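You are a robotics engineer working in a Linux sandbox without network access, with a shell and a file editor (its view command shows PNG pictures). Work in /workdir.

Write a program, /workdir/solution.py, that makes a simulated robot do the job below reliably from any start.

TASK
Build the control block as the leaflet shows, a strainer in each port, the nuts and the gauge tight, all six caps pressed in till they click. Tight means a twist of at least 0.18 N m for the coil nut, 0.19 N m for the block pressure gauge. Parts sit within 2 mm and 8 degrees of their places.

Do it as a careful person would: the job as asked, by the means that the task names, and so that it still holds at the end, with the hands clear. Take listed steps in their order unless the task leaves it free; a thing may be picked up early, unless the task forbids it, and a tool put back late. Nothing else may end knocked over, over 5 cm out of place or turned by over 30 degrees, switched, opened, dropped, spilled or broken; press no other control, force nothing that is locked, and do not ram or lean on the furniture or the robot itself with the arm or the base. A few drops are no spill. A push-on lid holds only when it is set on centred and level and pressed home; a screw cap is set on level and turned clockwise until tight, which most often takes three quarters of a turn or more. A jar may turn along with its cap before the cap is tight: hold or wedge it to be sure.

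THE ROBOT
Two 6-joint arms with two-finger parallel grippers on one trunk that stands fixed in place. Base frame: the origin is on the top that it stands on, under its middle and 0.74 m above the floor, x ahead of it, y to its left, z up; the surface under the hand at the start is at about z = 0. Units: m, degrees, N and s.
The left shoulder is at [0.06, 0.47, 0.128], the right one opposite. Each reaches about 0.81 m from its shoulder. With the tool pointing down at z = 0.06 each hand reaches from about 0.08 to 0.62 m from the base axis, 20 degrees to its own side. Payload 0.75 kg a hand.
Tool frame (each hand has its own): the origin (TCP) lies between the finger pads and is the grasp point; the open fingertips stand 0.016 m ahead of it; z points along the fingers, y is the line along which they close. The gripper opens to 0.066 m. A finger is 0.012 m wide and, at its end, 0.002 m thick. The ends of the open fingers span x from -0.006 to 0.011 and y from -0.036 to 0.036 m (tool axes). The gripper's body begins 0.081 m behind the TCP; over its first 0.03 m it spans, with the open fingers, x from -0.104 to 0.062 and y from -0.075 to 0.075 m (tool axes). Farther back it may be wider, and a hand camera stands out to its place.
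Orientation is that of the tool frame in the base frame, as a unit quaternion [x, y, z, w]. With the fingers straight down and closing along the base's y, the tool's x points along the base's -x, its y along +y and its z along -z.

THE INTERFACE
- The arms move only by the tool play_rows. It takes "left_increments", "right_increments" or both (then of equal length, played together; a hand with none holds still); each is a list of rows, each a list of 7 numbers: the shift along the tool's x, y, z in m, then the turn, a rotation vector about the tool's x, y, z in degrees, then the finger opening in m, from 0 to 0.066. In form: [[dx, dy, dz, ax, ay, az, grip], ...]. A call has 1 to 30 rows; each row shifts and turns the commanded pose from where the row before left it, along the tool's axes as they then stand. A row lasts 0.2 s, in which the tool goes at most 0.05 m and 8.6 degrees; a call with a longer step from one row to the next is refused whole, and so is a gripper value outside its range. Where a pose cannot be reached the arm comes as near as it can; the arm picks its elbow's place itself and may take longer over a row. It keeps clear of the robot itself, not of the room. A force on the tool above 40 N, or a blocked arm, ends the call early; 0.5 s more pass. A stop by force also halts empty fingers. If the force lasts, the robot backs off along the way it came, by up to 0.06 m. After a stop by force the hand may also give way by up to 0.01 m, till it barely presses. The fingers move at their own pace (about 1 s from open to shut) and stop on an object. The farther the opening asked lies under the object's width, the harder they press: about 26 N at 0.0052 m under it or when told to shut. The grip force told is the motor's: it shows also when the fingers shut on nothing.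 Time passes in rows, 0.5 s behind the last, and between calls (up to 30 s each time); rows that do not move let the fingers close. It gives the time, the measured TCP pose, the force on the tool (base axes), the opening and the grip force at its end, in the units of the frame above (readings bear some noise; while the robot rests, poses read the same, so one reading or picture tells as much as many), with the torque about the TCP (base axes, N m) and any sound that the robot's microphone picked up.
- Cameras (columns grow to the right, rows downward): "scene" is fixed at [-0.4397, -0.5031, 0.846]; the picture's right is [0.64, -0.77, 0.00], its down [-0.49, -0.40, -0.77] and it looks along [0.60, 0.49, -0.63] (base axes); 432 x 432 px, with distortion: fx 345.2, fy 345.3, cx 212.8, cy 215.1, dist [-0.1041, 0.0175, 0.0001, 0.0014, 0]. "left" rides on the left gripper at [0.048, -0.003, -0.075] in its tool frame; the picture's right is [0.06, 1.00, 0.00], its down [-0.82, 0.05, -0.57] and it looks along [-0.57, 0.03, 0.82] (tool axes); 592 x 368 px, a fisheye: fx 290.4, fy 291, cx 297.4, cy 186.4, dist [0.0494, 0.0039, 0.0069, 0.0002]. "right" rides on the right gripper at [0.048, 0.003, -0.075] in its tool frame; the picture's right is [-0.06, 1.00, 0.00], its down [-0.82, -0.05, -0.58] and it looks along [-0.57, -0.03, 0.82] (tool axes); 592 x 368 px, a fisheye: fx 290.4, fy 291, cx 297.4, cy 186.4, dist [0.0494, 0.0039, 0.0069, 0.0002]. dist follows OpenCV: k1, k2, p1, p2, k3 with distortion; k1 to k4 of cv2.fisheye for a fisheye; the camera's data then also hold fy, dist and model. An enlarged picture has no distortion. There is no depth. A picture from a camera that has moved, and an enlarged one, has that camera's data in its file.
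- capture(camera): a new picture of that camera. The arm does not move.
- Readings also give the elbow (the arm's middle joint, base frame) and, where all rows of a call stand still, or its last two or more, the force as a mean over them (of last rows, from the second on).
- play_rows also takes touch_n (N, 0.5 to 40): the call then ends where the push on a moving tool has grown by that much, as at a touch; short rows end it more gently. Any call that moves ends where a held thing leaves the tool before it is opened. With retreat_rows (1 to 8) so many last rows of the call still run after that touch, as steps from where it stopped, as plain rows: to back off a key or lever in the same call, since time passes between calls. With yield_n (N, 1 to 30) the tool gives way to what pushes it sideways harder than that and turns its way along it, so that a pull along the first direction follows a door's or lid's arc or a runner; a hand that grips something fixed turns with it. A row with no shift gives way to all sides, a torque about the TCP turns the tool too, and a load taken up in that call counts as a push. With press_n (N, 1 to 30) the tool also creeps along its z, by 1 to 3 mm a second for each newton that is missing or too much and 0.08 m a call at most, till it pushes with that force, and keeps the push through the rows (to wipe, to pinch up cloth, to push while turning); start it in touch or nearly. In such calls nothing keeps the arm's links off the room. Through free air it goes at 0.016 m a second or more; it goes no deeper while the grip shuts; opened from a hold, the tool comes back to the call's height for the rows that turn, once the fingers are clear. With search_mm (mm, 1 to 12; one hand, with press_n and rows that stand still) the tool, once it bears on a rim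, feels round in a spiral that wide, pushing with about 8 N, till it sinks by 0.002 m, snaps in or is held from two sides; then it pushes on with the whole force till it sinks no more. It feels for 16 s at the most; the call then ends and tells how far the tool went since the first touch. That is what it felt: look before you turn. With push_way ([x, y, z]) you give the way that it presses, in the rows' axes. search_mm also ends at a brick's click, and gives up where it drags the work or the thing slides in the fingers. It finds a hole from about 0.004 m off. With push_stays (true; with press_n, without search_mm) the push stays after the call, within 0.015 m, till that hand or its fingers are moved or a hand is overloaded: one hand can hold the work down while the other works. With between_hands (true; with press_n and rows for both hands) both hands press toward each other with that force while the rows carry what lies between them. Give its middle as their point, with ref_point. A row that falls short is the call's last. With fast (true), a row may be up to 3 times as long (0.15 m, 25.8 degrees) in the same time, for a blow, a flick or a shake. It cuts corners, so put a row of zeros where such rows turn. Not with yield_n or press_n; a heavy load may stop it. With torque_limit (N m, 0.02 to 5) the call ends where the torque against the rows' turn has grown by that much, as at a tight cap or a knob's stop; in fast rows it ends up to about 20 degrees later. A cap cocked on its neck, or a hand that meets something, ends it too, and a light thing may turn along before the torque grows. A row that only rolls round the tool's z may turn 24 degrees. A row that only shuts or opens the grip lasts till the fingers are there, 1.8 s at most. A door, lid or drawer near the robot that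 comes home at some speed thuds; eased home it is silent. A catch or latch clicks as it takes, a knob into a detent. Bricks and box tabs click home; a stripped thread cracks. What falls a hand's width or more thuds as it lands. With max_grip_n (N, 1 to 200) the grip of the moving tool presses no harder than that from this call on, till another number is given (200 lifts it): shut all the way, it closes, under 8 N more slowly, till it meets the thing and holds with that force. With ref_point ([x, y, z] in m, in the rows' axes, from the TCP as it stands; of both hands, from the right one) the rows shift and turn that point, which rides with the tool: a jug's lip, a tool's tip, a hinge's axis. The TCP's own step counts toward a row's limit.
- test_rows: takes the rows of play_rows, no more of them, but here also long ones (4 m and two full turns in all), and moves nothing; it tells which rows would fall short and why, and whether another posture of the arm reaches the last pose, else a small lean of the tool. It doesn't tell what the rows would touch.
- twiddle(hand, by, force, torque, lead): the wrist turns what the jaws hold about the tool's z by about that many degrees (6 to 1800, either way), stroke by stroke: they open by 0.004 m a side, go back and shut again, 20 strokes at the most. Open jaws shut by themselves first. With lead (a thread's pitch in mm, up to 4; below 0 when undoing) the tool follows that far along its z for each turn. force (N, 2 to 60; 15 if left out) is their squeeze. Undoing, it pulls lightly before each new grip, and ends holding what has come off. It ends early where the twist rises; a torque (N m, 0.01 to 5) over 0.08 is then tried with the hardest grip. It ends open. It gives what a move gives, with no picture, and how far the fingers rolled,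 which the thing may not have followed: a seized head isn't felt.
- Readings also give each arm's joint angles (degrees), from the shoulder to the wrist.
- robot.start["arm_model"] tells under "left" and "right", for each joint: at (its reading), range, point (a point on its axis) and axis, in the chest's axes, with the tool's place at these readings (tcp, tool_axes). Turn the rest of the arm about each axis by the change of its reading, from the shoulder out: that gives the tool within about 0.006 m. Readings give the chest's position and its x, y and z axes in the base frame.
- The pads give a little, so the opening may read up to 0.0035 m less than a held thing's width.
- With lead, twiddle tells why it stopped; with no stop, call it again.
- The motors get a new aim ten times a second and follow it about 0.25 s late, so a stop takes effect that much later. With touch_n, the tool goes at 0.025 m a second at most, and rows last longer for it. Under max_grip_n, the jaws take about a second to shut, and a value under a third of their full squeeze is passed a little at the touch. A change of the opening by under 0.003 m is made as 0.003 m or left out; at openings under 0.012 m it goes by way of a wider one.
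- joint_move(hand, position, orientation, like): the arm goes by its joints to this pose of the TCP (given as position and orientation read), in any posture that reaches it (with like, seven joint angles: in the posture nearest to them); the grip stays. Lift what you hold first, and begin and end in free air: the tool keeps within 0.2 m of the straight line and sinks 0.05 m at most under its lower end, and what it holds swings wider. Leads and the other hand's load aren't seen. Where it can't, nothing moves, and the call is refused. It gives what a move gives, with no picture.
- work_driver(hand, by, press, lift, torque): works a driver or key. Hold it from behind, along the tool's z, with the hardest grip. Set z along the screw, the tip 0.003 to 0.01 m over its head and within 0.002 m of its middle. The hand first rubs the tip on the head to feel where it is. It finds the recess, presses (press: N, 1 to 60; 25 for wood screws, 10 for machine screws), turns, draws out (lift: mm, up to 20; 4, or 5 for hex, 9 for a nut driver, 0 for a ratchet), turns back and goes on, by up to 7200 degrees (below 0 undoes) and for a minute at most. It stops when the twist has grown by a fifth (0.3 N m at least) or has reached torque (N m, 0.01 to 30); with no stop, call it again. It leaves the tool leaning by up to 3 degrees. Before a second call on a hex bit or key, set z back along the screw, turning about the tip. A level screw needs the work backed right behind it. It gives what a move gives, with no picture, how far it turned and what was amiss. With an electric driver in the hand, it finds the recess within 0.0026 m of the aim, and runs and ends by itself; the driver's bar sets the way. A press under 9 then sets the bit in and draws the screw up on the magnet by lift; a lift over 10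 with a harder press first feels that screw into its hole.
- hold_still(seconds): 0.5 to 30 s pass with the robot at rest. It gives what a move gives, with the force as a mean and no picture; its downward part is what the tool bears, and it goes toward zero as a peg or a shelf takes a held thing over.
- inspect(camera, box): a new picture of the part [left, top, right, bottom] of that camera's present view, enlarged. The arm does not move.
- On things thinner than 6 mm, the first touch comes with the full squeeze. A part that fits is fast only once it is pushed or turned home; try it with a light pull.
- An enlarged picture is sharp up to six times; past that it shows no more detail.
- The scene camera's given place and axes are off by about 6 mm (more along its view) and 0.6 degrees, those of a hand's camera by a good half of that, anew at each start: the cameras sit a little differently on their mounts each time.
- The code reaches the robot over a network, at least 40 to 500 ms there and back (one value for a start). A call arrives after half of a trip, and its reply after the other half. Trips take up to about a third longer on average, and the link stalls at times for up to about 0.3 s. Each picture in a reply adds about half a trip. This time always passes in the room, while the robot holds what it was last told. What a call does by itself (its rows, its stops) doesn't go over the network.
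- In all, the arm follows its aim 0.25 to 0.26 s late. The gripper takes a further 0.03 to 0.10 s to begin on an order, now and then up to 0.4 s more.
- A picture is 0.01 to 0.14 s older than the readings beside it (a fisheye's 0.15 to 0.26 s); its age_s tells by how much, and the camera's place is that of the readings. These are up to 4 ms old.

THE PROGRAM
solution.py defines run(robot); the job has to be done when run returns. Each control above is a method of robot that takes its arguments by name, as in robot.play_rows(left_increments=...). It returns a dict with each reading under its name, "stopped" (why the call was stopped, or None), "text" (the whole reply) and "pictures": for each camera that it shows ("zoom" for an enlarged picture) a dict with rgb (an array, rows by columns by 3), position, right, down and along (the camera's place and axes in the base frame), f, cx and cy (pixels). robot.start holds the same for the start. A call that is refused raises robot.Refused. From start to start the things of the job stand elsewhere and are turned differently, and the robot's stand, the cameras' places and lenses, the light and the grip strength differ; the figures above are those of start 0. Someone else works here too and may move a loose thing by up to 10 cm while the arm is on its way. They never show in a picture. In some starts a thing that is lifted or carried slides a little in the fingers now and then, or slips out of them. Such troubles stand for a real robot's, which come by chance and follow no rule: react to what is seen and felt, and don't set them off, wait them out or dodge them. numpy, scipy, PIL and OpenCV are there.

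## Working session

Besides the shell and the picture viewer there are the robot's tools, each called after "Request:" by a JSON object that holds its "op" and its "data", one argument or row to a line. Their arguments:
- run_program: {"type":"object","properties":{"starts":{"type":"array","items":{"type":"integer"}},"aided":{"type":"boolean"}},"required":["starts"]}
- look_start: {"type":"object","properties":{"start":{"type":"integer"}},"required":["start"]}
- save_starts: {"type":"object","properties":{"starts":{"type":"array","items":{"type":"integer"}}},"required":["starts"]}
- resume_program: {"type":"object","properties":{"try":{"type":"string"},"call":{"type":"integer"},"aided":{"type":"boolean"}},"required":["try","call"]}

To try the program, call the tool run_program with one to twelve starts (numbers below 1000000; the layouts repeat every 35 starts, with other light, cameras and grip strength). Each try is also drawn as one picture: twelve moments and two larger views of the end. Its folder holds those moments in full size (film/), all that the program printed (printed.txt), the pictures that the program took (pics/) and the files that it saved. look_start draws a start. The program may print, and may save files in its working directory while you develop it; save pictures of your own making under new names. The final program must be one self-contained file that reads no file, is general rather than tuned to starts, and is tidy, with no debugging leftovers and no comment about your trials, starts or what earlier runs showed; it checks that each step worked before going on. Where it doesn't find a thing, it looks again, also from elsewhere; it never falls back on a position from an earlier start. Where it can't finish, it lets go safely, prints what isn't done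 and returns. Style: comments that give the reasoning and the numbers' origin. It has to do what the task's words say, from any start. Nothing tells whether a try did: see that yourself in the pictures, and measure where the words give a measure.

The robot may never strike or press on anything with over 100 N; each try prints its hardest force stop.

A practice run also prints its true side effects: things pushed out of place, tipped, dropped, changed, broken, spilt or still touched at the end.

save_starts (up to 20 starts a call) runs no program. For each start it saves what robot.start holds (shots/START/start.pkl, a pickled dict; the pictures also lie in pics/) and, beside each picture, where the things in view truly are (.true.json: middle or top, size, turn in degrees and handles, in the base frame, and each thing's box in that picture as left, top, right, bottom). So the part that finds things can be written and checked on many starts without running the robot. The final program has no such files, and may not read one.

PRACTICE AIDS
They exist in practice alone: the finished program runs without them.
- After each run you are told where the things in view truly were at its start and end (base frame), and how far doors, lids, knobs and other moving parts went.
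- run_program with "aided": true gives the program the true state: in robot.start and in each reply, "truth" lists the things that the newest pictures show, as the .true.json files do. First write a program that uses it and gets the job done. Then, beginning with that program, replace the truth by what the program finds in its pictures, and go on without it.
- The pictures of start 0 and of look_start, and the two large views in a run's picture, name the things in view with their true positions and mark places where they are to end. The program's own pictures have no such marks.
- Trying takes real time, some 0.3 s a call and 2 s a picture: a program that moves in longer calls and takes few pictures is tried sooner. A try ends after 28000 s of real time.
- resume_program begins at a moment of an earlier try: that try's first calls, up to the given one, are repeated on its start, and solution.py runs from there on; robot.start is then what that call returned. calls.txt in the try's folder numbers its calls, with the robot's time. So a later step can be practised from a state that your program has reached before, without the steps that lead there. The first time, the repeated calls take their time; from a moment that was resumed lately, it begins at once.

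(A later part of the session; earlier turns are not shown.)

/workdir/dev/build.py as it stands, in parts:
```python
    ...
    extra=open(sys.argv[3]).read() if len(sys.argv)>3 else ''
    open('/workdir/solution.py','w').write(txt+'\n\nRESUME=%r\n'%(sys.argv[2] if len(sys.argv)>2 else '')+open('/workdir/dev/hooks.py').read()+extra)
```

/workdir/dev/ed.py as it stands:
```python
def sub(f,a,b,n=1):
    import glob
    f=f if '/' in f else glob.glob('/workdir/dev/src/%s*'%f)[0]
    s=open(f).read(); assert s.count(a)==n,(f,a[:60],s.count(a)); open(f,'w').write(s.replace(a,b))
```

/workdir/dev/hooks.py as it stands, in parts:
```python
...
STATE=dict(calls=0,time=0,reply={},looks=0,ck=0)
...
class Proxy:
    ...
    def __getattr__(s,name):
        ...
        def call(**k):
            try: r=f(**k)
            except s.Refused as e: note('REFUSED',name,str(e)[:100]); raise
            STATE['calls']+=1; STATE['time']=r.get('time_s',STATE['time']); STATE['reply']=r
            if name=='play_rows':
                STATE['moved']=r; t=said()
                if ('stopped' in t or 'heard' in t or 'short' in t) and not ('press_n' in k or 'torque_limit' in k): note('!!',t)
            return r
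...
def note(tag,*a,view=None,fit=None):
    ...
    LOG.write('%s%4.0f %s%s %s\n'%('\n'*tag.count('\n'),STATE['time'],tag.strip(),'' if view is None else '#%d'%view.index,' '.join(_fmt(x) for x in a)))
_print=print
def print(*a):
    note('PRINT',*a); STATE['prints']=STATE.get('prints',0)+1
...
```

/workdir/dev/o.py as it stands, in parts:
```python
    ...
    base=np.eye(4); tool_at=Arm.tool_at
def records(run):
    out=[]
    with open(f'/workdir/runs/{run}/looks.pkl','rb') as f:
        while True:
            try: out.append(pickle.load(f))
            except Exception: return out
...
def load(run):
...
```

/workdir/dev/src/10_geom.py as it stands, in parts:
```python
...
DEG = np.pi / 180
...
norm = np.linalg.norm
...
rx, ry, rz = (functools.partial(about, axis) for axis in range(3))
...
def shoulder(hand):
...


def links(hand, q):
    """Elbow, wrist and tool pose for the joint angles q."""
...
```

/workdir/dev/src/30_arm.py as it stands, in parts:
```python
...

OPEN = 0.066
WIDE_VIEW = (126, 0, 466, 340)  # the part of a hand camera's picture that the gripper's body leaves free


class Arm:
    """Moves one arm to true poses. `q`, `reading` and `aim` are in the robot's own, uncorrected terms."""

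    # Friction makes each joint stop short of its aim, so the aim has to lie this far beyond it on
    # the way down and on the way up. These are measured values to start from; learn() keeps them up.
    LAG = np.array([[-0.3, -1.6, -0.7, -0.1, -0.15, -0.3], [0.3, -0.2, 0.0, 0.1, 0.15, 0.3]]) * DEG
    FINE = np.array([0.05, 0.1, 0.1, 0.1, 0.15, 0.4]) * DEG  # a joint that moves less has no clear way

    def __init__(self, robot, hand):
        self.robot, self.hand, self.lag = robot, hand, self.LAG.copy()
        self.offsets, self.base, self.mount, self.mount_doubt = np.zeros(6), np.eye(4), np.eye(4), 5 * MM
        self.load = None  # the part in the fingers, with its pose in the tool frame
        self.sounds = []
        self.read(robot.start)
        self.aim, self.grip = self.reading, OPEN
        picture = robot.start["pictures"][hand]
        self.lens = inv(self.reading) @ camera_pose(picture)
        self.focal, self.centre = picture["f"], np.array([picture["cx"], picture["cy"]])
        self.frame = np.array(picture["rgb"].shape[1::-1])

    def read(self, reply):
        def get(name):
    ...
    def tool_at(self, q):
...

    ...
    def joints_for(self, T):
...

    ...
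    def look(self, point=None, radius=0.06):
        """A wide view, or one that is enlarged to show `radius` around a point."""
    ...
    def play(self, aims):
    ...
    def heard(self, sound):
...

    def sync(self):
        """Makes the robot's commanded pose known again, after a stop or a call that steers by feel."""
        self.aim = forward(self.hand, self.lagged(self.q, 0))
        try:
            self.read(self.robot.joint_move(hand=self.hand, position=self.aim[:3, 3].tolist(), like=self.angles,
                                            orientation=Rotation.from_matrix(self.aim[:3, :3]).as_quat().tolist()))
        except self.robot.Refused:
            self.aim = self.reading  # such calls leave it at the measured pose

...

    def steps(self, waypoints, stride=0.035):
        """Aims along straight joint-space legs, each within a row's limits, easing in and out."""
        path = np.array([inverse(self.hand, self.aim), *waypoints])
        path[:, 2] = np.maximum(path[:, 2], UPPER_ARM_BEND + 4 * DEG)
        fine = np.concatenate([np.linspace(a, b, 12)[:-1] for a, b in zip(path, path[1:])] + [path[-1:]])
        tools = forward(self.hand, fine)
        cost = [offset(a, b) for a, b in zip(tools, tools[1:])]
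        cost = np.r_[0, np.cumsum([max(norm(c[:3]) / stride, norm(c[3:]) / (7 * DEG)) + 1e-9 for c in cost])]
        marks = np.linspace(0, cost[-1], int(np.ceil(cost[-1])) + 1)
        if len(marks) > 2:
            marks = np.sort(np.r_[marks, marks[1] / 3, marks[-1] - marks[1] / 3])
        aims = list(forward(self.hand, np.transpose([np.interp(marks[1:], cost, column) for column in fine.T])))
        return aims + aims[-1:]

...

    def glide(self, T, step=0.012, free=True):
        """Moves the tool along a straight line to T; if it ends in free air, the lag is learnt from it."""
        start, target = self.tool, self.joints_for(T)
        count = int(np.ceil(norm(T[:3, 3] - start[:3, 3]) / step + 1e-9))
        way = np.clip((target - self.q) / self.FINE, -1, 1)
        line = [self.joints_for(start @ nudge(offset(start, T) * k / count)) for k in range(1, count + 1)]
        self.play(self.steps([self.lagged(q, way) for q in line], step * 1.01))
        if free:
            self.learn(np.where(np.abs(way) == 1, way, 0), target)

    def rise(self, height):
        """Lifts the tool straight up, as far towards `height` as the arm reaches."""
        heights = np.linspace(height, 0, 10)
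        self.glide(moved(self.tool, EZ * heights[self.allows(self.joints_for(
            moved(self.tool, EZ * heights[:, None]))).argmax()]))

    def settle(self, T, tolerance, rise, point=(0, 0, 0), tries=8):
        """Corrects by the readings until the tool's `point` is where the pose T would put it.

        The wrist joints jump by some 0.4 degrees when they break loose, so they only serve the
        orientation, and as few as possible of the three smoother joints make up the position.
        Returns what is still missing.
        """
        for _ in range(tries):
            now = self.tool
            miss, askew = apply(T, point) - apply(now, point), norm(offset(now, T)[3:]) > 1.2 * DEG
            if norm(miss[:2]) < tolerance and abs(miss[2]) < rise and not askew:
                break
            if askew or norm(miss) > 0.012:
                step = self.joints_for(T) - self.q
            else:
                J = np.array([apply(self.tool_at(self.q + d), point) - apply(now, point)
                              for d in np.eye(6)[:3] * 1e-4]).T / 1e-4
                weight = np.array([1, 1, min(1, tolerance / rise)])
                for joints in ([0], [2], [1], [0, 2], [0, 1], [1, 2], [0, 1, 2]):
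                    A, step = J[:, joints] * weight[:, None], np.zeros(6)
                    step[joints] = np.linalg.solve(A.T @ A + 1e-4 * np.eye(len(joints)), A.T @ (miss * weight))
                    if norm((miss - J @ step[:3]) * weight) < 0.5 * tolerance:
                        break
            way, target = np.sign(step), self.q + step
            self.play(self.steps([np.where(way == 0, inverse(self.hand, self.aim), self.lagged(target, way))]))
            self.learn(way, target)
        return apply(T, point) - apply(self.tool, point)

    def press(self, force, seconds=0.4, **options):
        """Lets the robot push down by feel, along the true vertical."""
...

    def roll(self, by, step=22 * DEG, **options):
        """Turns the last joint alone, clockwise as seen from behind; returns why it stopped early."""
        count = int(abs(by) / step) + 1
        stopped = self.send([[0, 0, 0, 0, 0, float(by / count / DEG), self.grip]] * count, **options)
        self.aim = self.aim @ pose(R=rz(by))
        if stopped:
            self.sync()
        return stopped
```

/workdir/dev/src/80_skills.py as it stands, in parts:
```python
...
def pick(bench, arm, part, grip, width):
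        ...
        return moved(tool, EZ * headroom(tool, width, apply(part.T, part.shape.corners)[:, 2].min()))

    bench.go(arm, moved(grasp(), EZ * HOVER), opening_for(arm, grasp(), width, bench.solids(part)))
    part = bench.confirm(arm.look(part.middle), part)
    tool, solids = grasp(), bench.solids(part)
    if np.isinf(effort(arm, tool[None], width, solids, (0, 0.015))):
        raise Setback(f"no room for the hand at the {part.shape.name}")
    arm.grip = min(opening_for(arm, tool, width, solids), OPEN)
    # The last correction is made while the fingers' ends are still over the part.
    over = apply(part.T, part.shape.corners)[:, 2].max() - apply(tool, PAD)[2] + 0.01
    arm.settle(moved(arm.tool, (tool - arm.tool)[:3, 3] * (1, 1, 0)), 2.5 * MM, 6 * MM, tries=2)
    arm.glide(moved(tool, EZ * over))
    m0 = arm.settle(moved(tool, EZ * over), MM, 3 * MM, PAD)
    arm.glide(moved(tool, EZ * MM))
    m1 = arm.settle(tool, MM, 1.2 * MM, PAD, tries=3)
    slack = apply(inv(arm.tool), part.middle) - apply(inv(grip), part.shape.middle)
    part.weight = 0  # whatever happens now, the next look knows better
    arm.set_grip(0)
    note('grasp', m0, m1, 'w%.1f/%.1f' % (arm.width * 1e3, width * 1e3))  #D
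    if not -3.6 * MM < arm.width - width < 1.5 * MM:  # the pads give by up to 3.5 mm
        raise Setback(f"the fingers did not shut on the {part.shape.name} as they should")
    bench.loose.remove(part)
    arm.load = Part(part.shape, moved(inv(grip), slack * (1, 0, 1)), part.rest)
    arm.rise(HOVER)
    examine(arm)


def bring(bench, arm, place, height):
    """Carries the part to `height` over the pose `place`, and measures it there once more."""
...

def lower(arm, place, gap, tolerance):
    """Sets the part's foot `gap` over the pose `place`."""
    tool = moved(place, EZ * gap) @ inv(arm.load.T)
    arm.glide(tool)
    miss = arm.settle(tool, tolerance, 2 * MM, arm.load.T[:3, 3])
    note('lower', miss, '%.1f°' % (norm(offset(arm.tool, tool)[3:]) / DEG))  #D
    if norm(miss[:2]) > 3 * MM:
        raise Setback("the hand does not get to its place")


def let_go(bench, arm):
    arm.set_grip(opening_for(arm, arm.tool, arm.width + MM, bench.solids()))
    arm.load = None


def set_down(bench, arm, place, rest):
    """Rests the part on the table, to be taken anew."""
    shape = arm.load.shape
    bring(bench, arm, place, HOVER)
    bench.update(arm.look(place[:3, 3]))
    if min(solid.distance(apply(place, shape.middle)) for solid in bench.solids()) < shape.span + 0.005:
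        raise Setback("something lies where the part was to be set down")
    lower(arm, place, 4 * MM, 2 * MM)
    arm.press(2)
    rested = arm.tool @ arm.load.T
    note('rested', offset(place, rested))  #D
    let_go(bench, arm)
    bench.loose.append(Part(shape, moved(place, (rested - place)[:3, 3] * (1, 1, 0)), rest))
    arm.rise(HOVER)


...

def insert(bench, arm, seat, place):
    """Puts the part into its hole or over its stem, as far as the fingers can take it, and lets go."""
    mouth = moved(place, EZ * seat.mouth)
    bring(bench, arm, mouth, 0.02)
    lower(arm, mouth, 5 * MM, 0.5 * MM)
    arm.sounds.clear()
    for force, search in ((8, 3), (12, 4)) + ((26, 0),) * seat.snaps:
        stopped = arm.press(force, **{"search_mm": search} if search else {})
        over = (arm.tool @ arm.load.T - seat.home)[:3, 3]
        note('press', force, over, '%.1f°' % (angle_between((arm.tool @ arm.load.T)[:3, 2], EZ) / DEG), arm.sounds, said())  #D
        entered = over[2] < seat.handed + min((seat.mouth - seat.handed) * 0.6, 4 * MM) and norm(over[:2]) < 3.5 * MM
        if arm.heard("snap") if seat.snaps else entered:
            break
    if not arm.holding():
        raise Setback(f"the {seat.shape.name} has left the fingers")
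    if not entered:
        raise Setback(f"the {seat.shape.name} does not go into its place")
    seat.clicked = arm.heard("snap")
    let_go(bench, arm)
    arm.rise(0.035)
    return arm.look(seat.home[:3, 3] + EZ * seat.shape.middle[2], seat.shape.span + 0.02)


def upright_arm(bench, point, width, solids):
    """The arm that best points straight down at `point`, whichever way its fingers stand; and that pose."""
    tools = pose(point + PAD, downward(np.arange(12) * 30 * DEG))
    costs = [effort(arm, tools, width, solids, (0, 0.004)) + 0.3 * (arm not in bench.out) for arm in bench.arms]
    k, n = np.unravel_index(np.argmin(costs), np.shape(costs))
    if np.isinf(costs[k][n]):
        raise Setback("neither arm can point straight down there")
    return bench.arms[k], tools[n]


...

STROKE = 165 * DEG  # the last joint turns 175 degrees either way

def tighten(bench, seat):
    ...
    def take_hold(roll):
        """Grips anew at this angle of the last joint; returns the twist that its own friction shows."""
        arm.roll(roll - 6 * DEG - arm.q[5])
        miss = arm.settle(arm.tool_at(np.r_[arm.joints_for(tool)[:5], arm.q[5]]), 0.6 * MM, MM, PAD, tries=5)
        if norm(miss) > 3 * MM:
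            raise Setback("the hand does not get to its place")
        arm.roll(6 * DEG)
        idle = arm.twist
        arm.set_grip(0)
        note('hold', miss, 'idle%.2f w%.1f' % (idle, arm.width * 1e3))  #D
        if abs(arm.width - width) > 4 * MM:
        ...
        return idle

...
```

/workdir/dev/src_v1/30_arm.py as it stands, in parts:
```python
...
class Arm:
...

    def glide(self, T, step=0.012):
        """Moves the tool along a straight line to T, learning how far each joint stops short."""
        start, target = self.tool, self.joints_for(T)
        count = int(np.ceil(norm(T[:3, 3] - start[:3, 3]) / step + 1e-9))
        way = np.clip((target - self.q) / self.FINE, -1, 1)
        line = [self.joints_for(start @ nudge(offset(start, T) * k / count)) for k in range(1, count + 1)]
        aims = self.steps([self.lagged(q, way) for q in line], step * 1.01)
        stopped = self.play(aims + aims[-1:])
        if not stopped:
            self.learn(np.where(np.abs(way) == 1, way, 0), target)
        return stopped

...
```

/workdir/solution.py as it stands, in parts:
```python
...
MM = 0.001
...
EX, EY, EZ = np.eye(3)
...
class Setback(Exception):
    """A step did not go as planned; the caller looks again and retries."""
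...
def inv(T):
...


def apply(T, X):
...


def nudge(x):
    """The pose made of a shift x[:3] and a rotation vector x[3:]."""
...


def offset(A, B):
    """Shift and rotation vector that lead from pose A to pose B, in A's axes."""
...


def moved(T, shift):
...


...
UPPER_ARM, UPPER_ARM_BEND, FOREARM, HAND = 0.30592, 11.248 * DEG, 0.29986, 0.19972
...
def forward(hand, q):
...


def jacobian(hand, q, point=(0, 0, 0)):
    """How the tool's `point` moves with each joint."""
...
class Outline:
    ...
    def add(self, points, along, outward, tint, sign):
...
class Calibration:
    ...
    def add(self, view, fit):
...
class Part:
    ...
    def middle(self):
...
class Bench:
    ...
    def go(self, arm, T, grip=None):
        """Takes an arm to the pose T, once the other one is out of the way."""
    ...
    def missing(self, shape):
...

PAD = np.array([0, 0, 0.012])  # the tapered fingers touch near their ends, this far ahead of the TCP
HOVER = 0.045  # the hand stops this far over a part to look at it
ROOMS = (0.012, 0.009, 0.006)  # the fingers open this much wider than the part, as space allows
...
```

```bash
cd /workdir/dev && cat > t21.py <<'E'
from o import *
run=sys.argv[1]
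for s in map(int,sys.argv[2:]):
    D=pickle.load(open(f'/workdir/runs/{run}_start{s}/joints.pkl','rb')); print(s,D[0][0],D[0][4]/DEG)
    R=rz(D[0][4][0]); G={}
    for d in D: G.setdefault(d[1],{}).setdefault(d[2],[]).append(d[3]@R*1e3)
    for tag,g in G.items():
        if tag[0]=='S': print('%5s'%tag,' | '.join('%.1f %.1f %.1f'%tuple(np.sqrt((np.array(v)**2).mean(0))) for v in g.values()),' best<.6: %.2f'%np.mean(np.min([norm(np.array(v)[:,:2],axis=1) for v in g.values()],0)<.6))
        elif tag[0]!='u':
            a,b=np.array(g[0]),np.array(g[1]); print('%5s'%tag,'mean',np.r_[a,b].mean(0),'sd',np.r_[a,b].std(0),'repeat',(a-b).std(0)/1.41)
E
python3 t21.py 022 0 1 2
```

```text
0 left [-56.07  30.09  61.22   0.    88.7  -16.07]
   r4 mean [0.03 0.05 0.9 ] sd [0.93 0.53 1.49] repeat [0.73 0.59 1.35]
   r8 mean [-0.   -0.03  1.04] sd [0.61 0.54 1.41] repeat [0.53 0.62 1.15]
  r20 mean [ 0.04 -0.06  1.2 ] sd [0.68 0.55 1.87] repeat [0.64 0.54 1.74]
  SAr 1.6 1.0 2.2 | 1.1 0.8 1.3 | 0.6 0.4 1.1 | 0.9 0.5 1.0 | 0.9 0.3 1.1  best<.6: 1.00
  SBr 1.1 0.9 2.1 | 1.0 0.8 1.8 | 1.3 0.5 1.8 | 1.5 0.8 1.3 | 1.1 0.8 1.4  best<.6: 0.50
  SCr 1.6 0.7 2.3 | 1.0 0.8 1.2 | 0.9 0.3 1.2 | 0.6 0.5 0.8 | 1.1 0.7 0.6  best<.6: 0.67
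   j4 mean [-0.22  0.08 -0.14] sd [0.5  0.46 1.2 ] repeat [0.3  0.55 0.93]
   j8 mean [-0.07 -0.05  0.18] sd [0.39 0.41 1.17] repeat [0.33 0.45 1.23]
  j20 mean [-0.16 -0.09  0.05] sd [0.32 0.51 1.25] repeat [0.18 0.51 1.16]
  SAj 1.5 0.8 2.4 | 0.9 0.5 1.2 | 0.8 0.4 1.4 | 1.0 0.5 1.0 | 0.8 0.5 0.5  best<.6: 0.75
  SBj 0.9 0.6 1.7 | 1.0 0.6 1.6 | 1.0 0.5 0.8 | 1.1 0.3 1.5 | 1.0 0.5 1.0  best<.6: 0.75
  SCj 1.5 0.6 2.2 | 1.2 0.6 1.2 | 1.0 0.6 0.6 | 1.4 0.5 0.8 | 1.0 0.4 0.6  best<.6: 0.92
1 right [63.87 23.33 72.8  -0.7  73.89  4.01]
   r4 mean [0.3 0.  0.5] sd [0.62 0.53 1.18] repeat [0.63 0.48 1.12]
   r8 mean [0.28 0.13 0.46] sd [1.09 0.58 1.45] repeat [0.83 0.46 1.14]
  r20 mean [0.01 0.28 0.51] sd [0.88 0.54 1.48] repeat [0.76 0.51 1.22]
  SAr 1.6 0.9 1.5 | 1.0 0.8 0.9 | 0.8 0.4 0.9 | 1.0 0.4 0.9 | 0.7 0.4 0.8  best<.6: 0.83
  SBr 1.2 0.6 1.7 | 1.0 0.4 1.5 | 1.0 0.4 1.3 | 0.9 0.5 0.9 | 1.0 0.4 1.0  best<.6: 0.75
  SCr 1.4 1.0 1.7 | 1.1 0.5 1.2 | 0.7 0.5 0.9 | 0.7 0.3 0.7 | 1.0 0.4 0.7  best<.6: 0.92
   j4 mean [-0.09  0.28 -0.18] sd [0.39 0.38 1.13] repeat [0.3  0.38 0.85]
   j8 mean [-0.12  0.26 -0.  ] sd [0.34 0.39 0.59] repeat [0.31 0.51 0.39]
  j20 mean [-0.15  0.2  -0.33] sd [0.37 0.32 0.54] repeat [0.22 0.18 0.33]
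  SAj 1.3 0.5 1.9 | 0.6 0.4 1.2 | 0.5 0.4 1.1 | 0.6 0.4 1.1 | 0.8 0.3 1.0  best<.6: 0.92
  SBj 1.2 0.5 1.4 | 1.0 0.4 1.0 | 1.1 0.2 0.8 | 0.6 0.2 0.8 | 0.9 0.3 0.8  best<.6: 0.83
  SCj 1.3 0.6 1.9 | 1.3 0.5 1.6 | 0.6 0.4 1.0 | 0.7 0.5 0.9 | 0.8 0.3 0.9  best<.6: 0.92
2 left [-57.08 -17.02 122.79   0.    74.23 -87.08]
   r4 mean [-0.    0.03  0.15] sd [0.63 0.42 1.05] repeat [0.57 0.49 1.02]
   r8 mean [0.14 0.03 0.2 ] sd [0.55 0.37 0.43] repeat [0.57 0.45 0.33]
  r20 mean [-0.26 -0.14  0.17] sd [0.56 0.51 0.68] repeat [0.55 0.55 0.69]
  SAr 1.3 0.6 2.4 | 0.8 0.5 1.9 | 0.9 0.4 1.5 | 0.8 0.3 1.3 | 0.8 0.4 1.0  best<.6: 0.58
  SBr 1.2 0.6 2.6 | 1.2 0.4 1.1 | 1.0 0.5 1.2 | 0.9 0.4 0.9 | 0.5 0.5 1.1  best<.6: 0.67
  SCr 1.5 0.7 2.2 | 0.9 0.6 1.5 | 0.7 0.5 1.0 | 0.5 0.4 0.7 | 0.5 0.4 0.6  best<.6: 0.83
   j4 mean [-0.41  0.22 -0.1 ] sd [0.33 0.28 0.28] repeat [0.33 0.34 0.23]
   j8 mean [-0.36  0.07 -0.27] sd [0.34 0.24 0.29] repeat [0.16 0.23 0.16]
  j20 mean [-0.38  0.03 -0.35] sd [0.33 0.31 0.21] repeat [0.22 0.4  0.2 ]
  SAj 1.5 0.5 2.4 | 0.5 0.4 1.7 | 0.9 0.2 1.1 | 0.6 0.2 1.6 | 0.4 0.3 0.4  best<.6: 1.00
  SBj 1.1 0.4 1.9 | 1.0 0.2 1.2 | 1.0 0.2 1.0 | 0.7 0.4 1.1 | 0.8 0.3 0.7  best<.6: 0.92
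  SCj 1.3 0.5 2.2 | 0.6 0.3 1.2 | 0.6 0.4 0.7 | 0.6 0.3 0.5 | 0.4 0.3 0.5  best<.6: 1.00
```

```bash
cd /workdir/dev && grep -c REFUSED ../runs/019_start0/log.txt; cat > t22.py <<'E'
from o import *
for s in (0,1,2):
    D=pickle.load(open(f'/workdir/runs/022_start{s}/joints.pkl','rb')); h=D[0][0]
    e,w,T=links(h,D[0][4]); r=lambda p:norm((p-shoulder(h))[:2]); print(s,h,'elbow %.3f wrist %.3f tcp %.3f'%((e-shoulder(h))[:2]@rz(D[0][4][0])[:2,0],r(w),r(T[:3,3])))
    for mode in 'jr':
      i=[k for k in range(1,len(D)) if mode in D[k][1][:4].replace('up','') and D[k][8]>D[k-1][8]]
      dq=np.array([D[k][5]-D[k-1][5] for k in i])/DEG; E=np.array([D[k][6]-D[k][5] for k in i])/DEG
      print(mode,' | '.join('%5.2f %5.2f (%d %d)'%(np.median(E[dq[:,j]<-.2,j]),np.median(E[dq[:,j]>.2,j]),(dq[:,j]<-.2).sum(),(dq[:,j]>.2).sum()) for j in range(6)))
    print(np.mean([D[k][4]-D[k-1][4] for k in range(len(D)) if D[k][1]=='j8'],0)/DEG)
E
python3 t22.py 2>&1 | grep -v Warn
```

```text
0
0 left elbow 0.202 wrist 0.502 tcp 0.502
j -0.27  0.24 (30 45) | -2.04 -0.48 (54 42) | -0.93 -0.07 (89 102) |  0.07 -0.02 (28 18) | -0.09 -0.04 (121 119) | -0.37  0.28 (44 44)
r -0.22  0.24 (36 30) | -1.93 -0.48 (62 57) | -0.94 -0.19 (98 104) |  0.08 -0.01 (36 17) |  0.00 -0.01 (126 120) | -0.31  0.32 (41 35)
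[ 0.    0.01  1.51  0.   -1.52  0.  ]
1 right elbow 0.174 wrist 0.472 tcp 0.506
j -0.24  0.28 (25 27) | -1.91 -0.41 (32 49) | -0.96 -0.15 (79 90) |  0.05 -0.02 (32 25) | -0.14 -0.11 (117 113) | -0.26  0.26 (40 45)
r -0.26  0.23 (33 34) | -1.83 -0.47 (33 39) | -0.82 -0.22 (81 95) |  0.09 -0.04 (24 29) | -0.10 -0.10 (121 117) | -0.27  0.23 (52 55)
[ 0.    0.17  1.26 -0.   -1.44  0.02]
2 left elbow -0.031 wrist 0.258 tcp 0.258
j -0.34  0.34 (38 44) | -0.90 -0.08 (104 126) | -1.03 -0.11 (74 86) |  0.09 -0.01 (14 14) | -0.08  0.06 (114 105) | -0.27  0.22 (60 74)
r -0.32  0.21 (44 41) | -0.85 -0.12 (99 132) | -0.98 -0.17 (80 87) |  0.08 -0.07 (21 14) | -0.08 -0.01 (109 100) | -0.27  0.09 (66 59)
[ 0.    0.42  1.21  0.   -1.63 -0.  ]
```

```bash
cd /workdir
cat > /tmp/p.py <<'E'
import sys,re; sys.path.insert(0,'dev')
p='dev/src/30_arm.py'; t=open(p).read()
a=t.index('    # Friction makes each joint'); b=t.index('    def __init__')
t=t[:a]+'''    # Friction and weight make each joint stop short of its aim, so the aim has to lie this far beyond
    # it on the way down (first row) and up. SAG adds to that for each metre that the arm stands out
    # from the joint. These are measured values to start from; hop() keeps them up.
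    LAG = np.array([[-0.3, 0.32, -0.3, 0, -0.07, -0.28], [0.3, 0.33, 0.15, 0, -0.05, 0.28]]) * DEG
    SAG = np.array([[0, -4.7, -2.2, 0, 0, 0], [0, -1.6, -0.9, 0, 0, 0]]) * DEG
    FINE = np.array([0.05, 0.1, 0.1, 0.1, 0.15, 0.4]) * DEG  # a joint that moves less has no clear way
    STIFFNESS = np.array([43, 265, 227, 78, 37, 10.4])  # N m per radian that a joint is held off its aim

'''+t[b:]
a=t.index('    def sync(self)'); b=t.index('    def steps(')
t=t[:a]+'''    def by_joints(self, aim):
        """A joint move to the aim; returns why the robot stopped early, if it did."""
        reply = self.robot.joint_move(hand=self.hand, position=aim[:3, 3].tolist(), like=self.angles,
                                      orientation=Rotation.from_matrix(aim[:3, :3]).as_quat().tolist())
        self.aim = aim
        self.read(reply)
        return reply["stopped"]

    def sync(self):
        """Makes the robot's commanded pose known again after a stop."""
        try:
            self.by_joints(forward(self.hand, self.lagged(self.q, 0)))
        except self.robot.Refused:
            self.aim = self.reading  # a stop leaves it at the measured pose

    def lagged(self, target, way):
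        """The joint aim that brings the joints to `target` when they come from the side `way`."""
        forearm = FOREARM * np.sin(target[1] + target[2])
        lag = self.lag + self.SAG * (0, UPPER_ARM * np.sin(target[1] + UPPER_ARM_BEND) + forearm, forearm, 0, 0, 0)
        return target + lag.mean(0) + (lag[1] - lag[0]) / 2 * way

'''+t[b:]
a=t.index('    def glide('); b=t.index('    def rise(')
t=t[:a]+'''    def glide(self, T, step=0.012):
        """Moves the tool along a straight line to T."""
        start = self.tool
        count = int(np.ceil(norm(T[:3, 3] - start[:3, 3]) / step + 1e-9))
        way = np.clip((self.joints_for(T) - self.q) / self.FINE, -1, 1)
        line = [self.joints_for(start @ nudge(offset(start, T) * k / count)) for k in range(1, count + 1)]
        self.play(self.steps([self.lagged(q, way) for q in line], step * 1.01))

'''+t[b:]
a=t.index('    def settle('); b=t.index('    def roll(')
t=t[:a]+'''    def hop(self, T, free=True):
        """A short move to T by the joints, which lands twice as closely as rows do.

        If it ends in free air, the lag is learnt from it: mostly from what exceeds the usual scatter.
        """
        target = self.joints_for(T)
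        way = np.clip((target - self.q) / self.FINE, -1, 1)
        try:
            stopped = self.by_joints(forward(self.hand, self.lagged(target, way)))
        except self.robot.Refused:
            return self.glide(T)
        if stopped:
            self.sync()
            raise Setback(stopped)
        record('hop', self.hand, target, way, self.lagged(target, way), self.q, free, self.load and self.load.shape.name)  #D
        if free:
            short = np.clip(target - self.q, -0.7 * DEG, 0.7 * DEG)
            short = 0.8 * short - 0.6 * np.clip(short, -0.25 * DEG, 0.25 * DEG)
            self.lag += short * (1, 1, 1, 0.5, 0.5, 0.5) * np.array([way == -1, way == 1])
            self.lag = np.clip(self.lag, self.LAG - DEG, self.LAG + DEG)

    def settle(self, T, tolerance, rise, point=PAD, tries=6, free=True):
        """Comes down to T, again and again till the readings put the tool's `point` where T would.

        Small corrections get lost in the joints' friction, while a fresh way down lands within about
        0.4 mm sideways. Returns what is still missing.
        """
        for n in range(tries):
            if n or (self.tool - T)[2, 3] < 3 * MM:
                self.hop(moved(T, EZ * 7 * MM))
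            self.hop(T, free)
            miss, ease = apply(T, point) - apply(self.tool, point), 1 + 0.15 * n
            if norm(miss[:2]) < tolerance * ease and abs(miss[2]) < rise * ease:
                break
        self.tries = n + 1  #D
        if norm(miss[:2]) > 2.5 * MM:
            raise Setback("the hand does not get to its place")
        return miss

    def push(self, forces, point):
        """Bears down at the tool's `point` with one of the forces after the other, till something snaps.

        Each joint's aim is set off by as much as its share of the load bends it. An aim that merely
        lies lower would tilt the soft arm and push aslant.
        """
        rest = self.q
        bend = -jacobian(self.hand, rest + self.offsets, point)[2] / self.STIFFNESS
        way = np.clip(5 * bend / self.FINE, -1, 1)
        self.sounds.clear()
        start, F0 = apply(self.tool, point), np.array(STATE['reply'].get(self.hand + '_wrist_force', (0, 0, 0)))  #D
        for force in forces:
            self.play(self.steps([self.lagged(rest, way) + force * bend], 0.004))
            note('push', force, apply(self.tool, point) - start, np.round((self.q - rest) / DEG, 1).tolist(), STATE['reply'][self.hand + '_wrist_force'], self.sounds)  #D
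            if self.heard("snap"):
                break
        self.play(self.steps([self.lagged(self.q, 0)], 0.01))

'''+t[b:]
t=t.replace('''OPEN = 0.066
''','''OPEN = 0.066
PAD = np.array([0, 0, 0.012])  # the tapered fingers touch near their ends, this far ahead of the TCP
''')
open(p,'w').write(t)
from ed import sub
sub('70','''PAD = np.array([0, 0, 0.012])  # the tapered fingers touch near their ends, this far ahead of the TCP
''','')
p='dev/src/80_skills.py'; t=open(p).read()
a=t.index("    # The last correction is made while"); b=t.index("    slack = ")
t=t[:a]+'''    # The fingers are lined up while their ends are still over the part.
    over = apply(part.T, part.shape.corners)[:, 2].max() - apply(tool, PAD)[2] + 0.008
    arm.glide(moved(tool, EZ * (over + 0.007)))
    m0 = arm.settle(moved(tool, EZ * over), MM, 2.5 * MM)
    n0 = arm.tries  #D
    arm.glide(moved(tool, EZ * 8 * MM))
    m1 = arm.settle(tool, 0.8 * MM, MM, tries=4)
'''+t[b:]
t=t.replace("note('grasp', m0, m1,","note('grasp', m0, n0, m1, arm.tries,")
a=t.index("def lower("); b=t.index("def let_go(")
t=t[:a]+'''def lower(arm, place, gap, tolerance):
    """Sets the part's foot `gap` over the pose `place`; returns the tool pose that would put it there."""
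    tool = place @ inv(arm.load.T)
    if (arm.tool - tool)[2, 3] > gap + 0.012:
        arm.glide(moved(tool, EZ * (gap + 0.007)))
    m0 = arm.settle(moved(tool, EZ * gap), tolerance, 1.5 * MM, arm.load.T[:3, 3])
    note('lower', m0, arm.tries, '%.1f°' % (norm(offset(arm.tool, tool)[3:]) / DEG))  #D
    return tool


'''+t[b:]
t=t.replace('''    lower(arm, place, 4 * MM, 2 * MM)
    arm.press(2)
''','''    arm.hop(moved(lower(arm, place, 3 * MM, 1.5 * MM), -EZ * 2 * MM), free=False)
''')
a=t.index("def insert("); b=t.index("def upright_arm(")
t=t[:a]+'''def peck(arm, mouth, depth):
    """Lets the part down in short steps; returns whether it gets `depth` below the pose `mouth`.

    The arm is soft sideways, so a chamfer leads the part in from about a millimetre off.
    """
    tool = lower(arm, mouth, 2.5 * MM, 0.6 * MM)
    seen = []  #D
    for level in (0.5 * MM, 3.5 * MM, 6.5 * MM):
        arm.hop(moved(tool, -EZ * level), free=False)
        sunk = (mouth - arm.tool @ arm.load.T)[2, 3]
        seen.append((arm.tool @ arm.load.T - mouth)[:3, 3])  #D
        if sunk > depth:
            break
    note('peck', *seen)  #D
    return sunk > depth


# Where to try for a hole (mm): at its reckoned middle, then on two rings round it.
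TRIES = np.array([(0, 0, 0)] * 2 + [rz(a * DEG)[:, 0] * 1.1 for a in (0, 180, 60, 240, 120, 300)]
                 + [rz(a * DEG)[:, 0] * 2.1 for a in (30, 210, 90, 270, 150, 330)]) * MM


def insert(bench, arm, seat, place):
    """Puts the part into its hole or over its stem, as far as the fingers can take it, and lets go."""
    def above():
        return (arm.tool @ arm.load.T - seat.home)[2, 3] - seat.handed

    mouth = moved(place, EZ * seat.mouth)
    bring(bench, arm, mouth, 0.02)
    if not any(peck(arm, moved(mouth, shift), min(4 * MM, 0.6 * (seat.mouth - seat.handed))) for shift in TRIES):
        raise Setback(f"the {seat.shape.name} does not go into its place")
    arm.glide(moved(arm.tool, -EZ * (above() + MM)), 0.006)
    note('down', (arm.tool @ arm.load.T - seat.home)[:3, 3], '%.1f' % (above() * 1e3))  #D
    arm.sounds.clear()
    if seat.snaps or above() > 2.5 * MM:  # the pads hold some 25 N along the fingers
        arm.push((10, 16, 22) if seat.snaps else (5, 10), arm.load.T[:3, 3])
    seat.clicked = arm.heard("snap")
    let_go(bench, arm)
    arm.rise(0.035)
    return arm.look(seat.home[:3, 3] + EZ * seat.shape.middle[2], seat.shape.span + 0.02)


'''+t[b:]
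a=t.index("    arm.glide(tool)\n    arm.settle(tool, MM, 2 * MM, PAD)"); b=t.index("STROKE = ")
t=t[:a]+'''    arm.glide(moved(tool, EZ * 7 * MM))
    arm.settle(tool, MM, 1.5 * MM)
    arm.hop(moved(tool, -EZ * 6 * MM), free=False)
    note('touch', apply(arm.tool, PAD) - seat.home[:3, 3])  #D
    try:
        arm.push((16, 22, 27, 32), EZ * 0.016)
    finally:
        seat.clicked = arm.heard("snap")
    arm.rise(0.03)


'''+t[b:]
t=t.replace('''        miss = arm.settle(arm.tool_at(np.r_[arm.joints_for(tool)[:5], arm.q[5]]), 0.6 * MM, MM, PAD, tries=5)
        if norm(miss) > 3 * MM:
            raise Setback("the hand does not get to its place")
''','''        m0 = arm.settle(arm.tool_at(np.r_[arm.joints_for(tool)[:5], arm.q[5]]), 0.7 * MM, 1.2 * MM)
''').replace("note('hold', miss,","note('hold', m0, arm.tries,").replace('''    arm.glide(tool)
    # The stop''','''    arm.glide(moved(tool, EZ * 4 * MM))
    # The stop''')
open(p,'w').write(t)
t=open('dev/hooks.py').read()
if 'def record' not in t:
    t=t.replace("_print=print\n","def record(*a):\n    with open('rec.pkl','ab') as f: pickle.dump(a,f)\n_print=print\n")
    t=t.replace("            if name=='play_rows':","            if name in ('play_rows','joint_move'):")
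    open('dev/hooks.py','w').write(t)
E
python3 /tmp/p.py; python3 dev/build.py d; python3 -m pyflakes solution.py 2>&1 | head; grep -n "press(\|learn(\|free=" dev/src/*.py | head -20; sed -n '/^def peck/,/^def upright/p' dev/src/80*
```

```text
python3.13: No module named pyflakes
dev/src/30_arm.py:154:    def hop(self, T, free=True):
dev/src/30_arm.py:175:    def settle(self, T, tolerance, rise, point=PAD, tries=6, free=True):
dev/src/80_skills.py:85:    arm.hop(moved(lower(arm, place, 3 * MM, 1.5 * MM), -EZ * 2 * MM), free=False)
dev/src/80_skills.py:127:        arm.hop(moved(tool, -EZ * level), free=False)
dev/src/80_skills.py:178:    arm.hop(moved(tool, -EZ * 6 * MM), free=False)
def peck(arm, mouth, depth):
    """Lets the part down in short steps; returns whether it gets `depth` below the pose `mouth`.

    The arm is soft sideways, so a chamfer leads the part in from about a millimetre off.
    """
    tool = lower(arm, mouth, 2.5 * MM, 0.6 * MM)
    seen = []  #D
    for level in (0.5 * MM, 3.5 * MM, 6.5 * MM):
        arm.hop(moved(tool, -EZ * level), free=False)
        sunk = (mouth - arm.tool @ arm.load.T)[2, 3]
        seen.append((arm.tool @ arm.load.T - mouth)[:3, 3])  #D
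        if sunk > depth:
            break
    note('peck', *seen)  #D
    return sunk > depth


# Where to try for a hole (mm): at its reckoned middle, then on two rings round it.
TRIES = np.array([(0, 0, 0)] * 2 + [rz(a * DEG)[:, 0] * 1.1 for a in (0, 180, 60, 240, 120, 300)]
                 + [rz(a * DEG)[:, 0] * 2.1 for a in (30, 210, 90, 270, 150, 330)]) * MM


def insert(bench, arm, seat, place):
    """Puts the part into its hole or over its stem, as far as the fingers can take it, and lets go."""
    def above():
        return (arm.tool @ arm.load.T - seat.home)[2, 3] - seat.handed

    mouth = moved(place, EZ * seat.mouth)
    bring(bench, arm, mouth, 0.02)
    if not any(peck(arm, moved(mouth, shift), min(4 * MM, 0.6 * (seat.mouth - seat.handed))) for shift in TRIES):
        raise Setback(f"the {seat.shape.name} does not go into its place")
    arm.glide(moved(arm.tool, -EZ * (above() + MM)), 0.006)
    note('down', (arm.tool @ arm.load.T - seat.home)[:3, 3], '%.1f' % (above() * 1e3))  #D
    arm.sounds.clear()
    if seat.snaps or above() > 2.5 * MM:  # the pads hold some 25 N along the fingers
        arm.push((10, 16, 22) if seat.snaps else (5, 10), arm.load.T[:3, 3])
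    seat.clicked = arm.heard("snap")
    let_go(bench, arm)
    arm.rise(0.035)
    return arm.look(seat.home[:3, 3] + EZ * seat.shape.middle[2], seat.shape.span + 0.02)


def upright_arm(bench, point, width, solids):
```

```bash
cd /workdir && cat > /tmp/p.py <<'E'
import sys,re; sys.path.insert(0,'dev')
from ed import sub
sub('30','point=PAD, tries=6, free=True):','point=PAD, tries=6):')
sub('30','self.hop(T, free)','self.hop(T)')
sub('30','''        self.sounds.clear()
        start, F0 = apply(self.tool, point), np.array(STATE['reply'].get(self.hand + '_wrist_force', (0, 0, 0)))  #D
        for force in forces:
''','''        start = apply(self.tool, point)  #D
        for force in forces:
            if self.heard("snap"):
                break
''')
sub('30','''            if self.heard("snap"):
                break
        self.play(self.steps([self.lagged(self.q, 0)], 0.01))''','''        self.play(self.steps([self.lagged(self.q, 0)], 0.01))''')
sub('80','''    arm.sounds.clear()
    if seat.snaps or above()''','''    if seat.snaps or above()''')
sub('80','''    bring(bench, arm, mouth, 0.02)
''','''    bring(bench, arm, mouth, 0.02)
    arm.sounds.clear()
''')
sub('80','''    arm.glide(moved(tool, EZ * 7 * MM))
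    arm.settle(tool, MM, 1.5 * MM)
''','''    arm.sounds.clear()
    arm.glide(moved(tool, EZ * 7 * MM))
    arm.settle(tool, MM, 1.5 * MM)
''')
E
python3 /tmp/p.py; cat > dev/lint.py <<'E'
import ast,sys,builtins,symtable
src=open(sys.argv[1]).read(); top=symtable.symtable(src,'x','exec')
G={s.get_name() for s in top.get_symbols() if s.is_assigned() or s.is_imported() or s.is_namespace()}|set(dir(builtins)); used=set()
def walk(t):
    for s in t.get_symbols():
        n=s.get_name()
        if s.is_referenced() and s.is_global(): used.add(n); n in G or print('undefined',n,'in',t.get_name())
        if t.get_type().name=='FUNCTION' and s.is_local() and not s.is_referenced() and n not in('_','self','s','.0') and not any(n in [x.get_name() for x in c.get_symbols()] for c in t.get_children()) and len(sys.argv)>2: print('unused',n,'in',t.get_name())
    for c in t.get_children(): walk(c)
walk(top)
if len(sys.argv)>2:
    print('unused globals',[n for n in G-set(dir(builtins))-used if n!='run'])
    T=ast.parse(src); attrs={n.attr for n in ast.walk(T) if isinstance(n,ast.Attribute) and isinstance(n.ctx,ast.Load)}
    print('unused methods',[f.name for c in T.body if isinstance(c,ast.ClassDef) for f in c.body if isinstance(f,ast.FunctionDef) and f.name not in attrs and f.name[0]!='_'])
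    print('unused attrs',{n.attr for n in ast.walk(T) if isinstance(n,ast.Attribute) and isinstance(n.ctx,ast.Store)}-attrs)
    print('long lines',[i+1 for i,l in enumerate(src.split('\n')) if len(l)>120])
E
python3 dev/build.py d; python3 dev/lint.py solution.py; cp -r dev/src dev/src_v2
```

```text
(no output)
```

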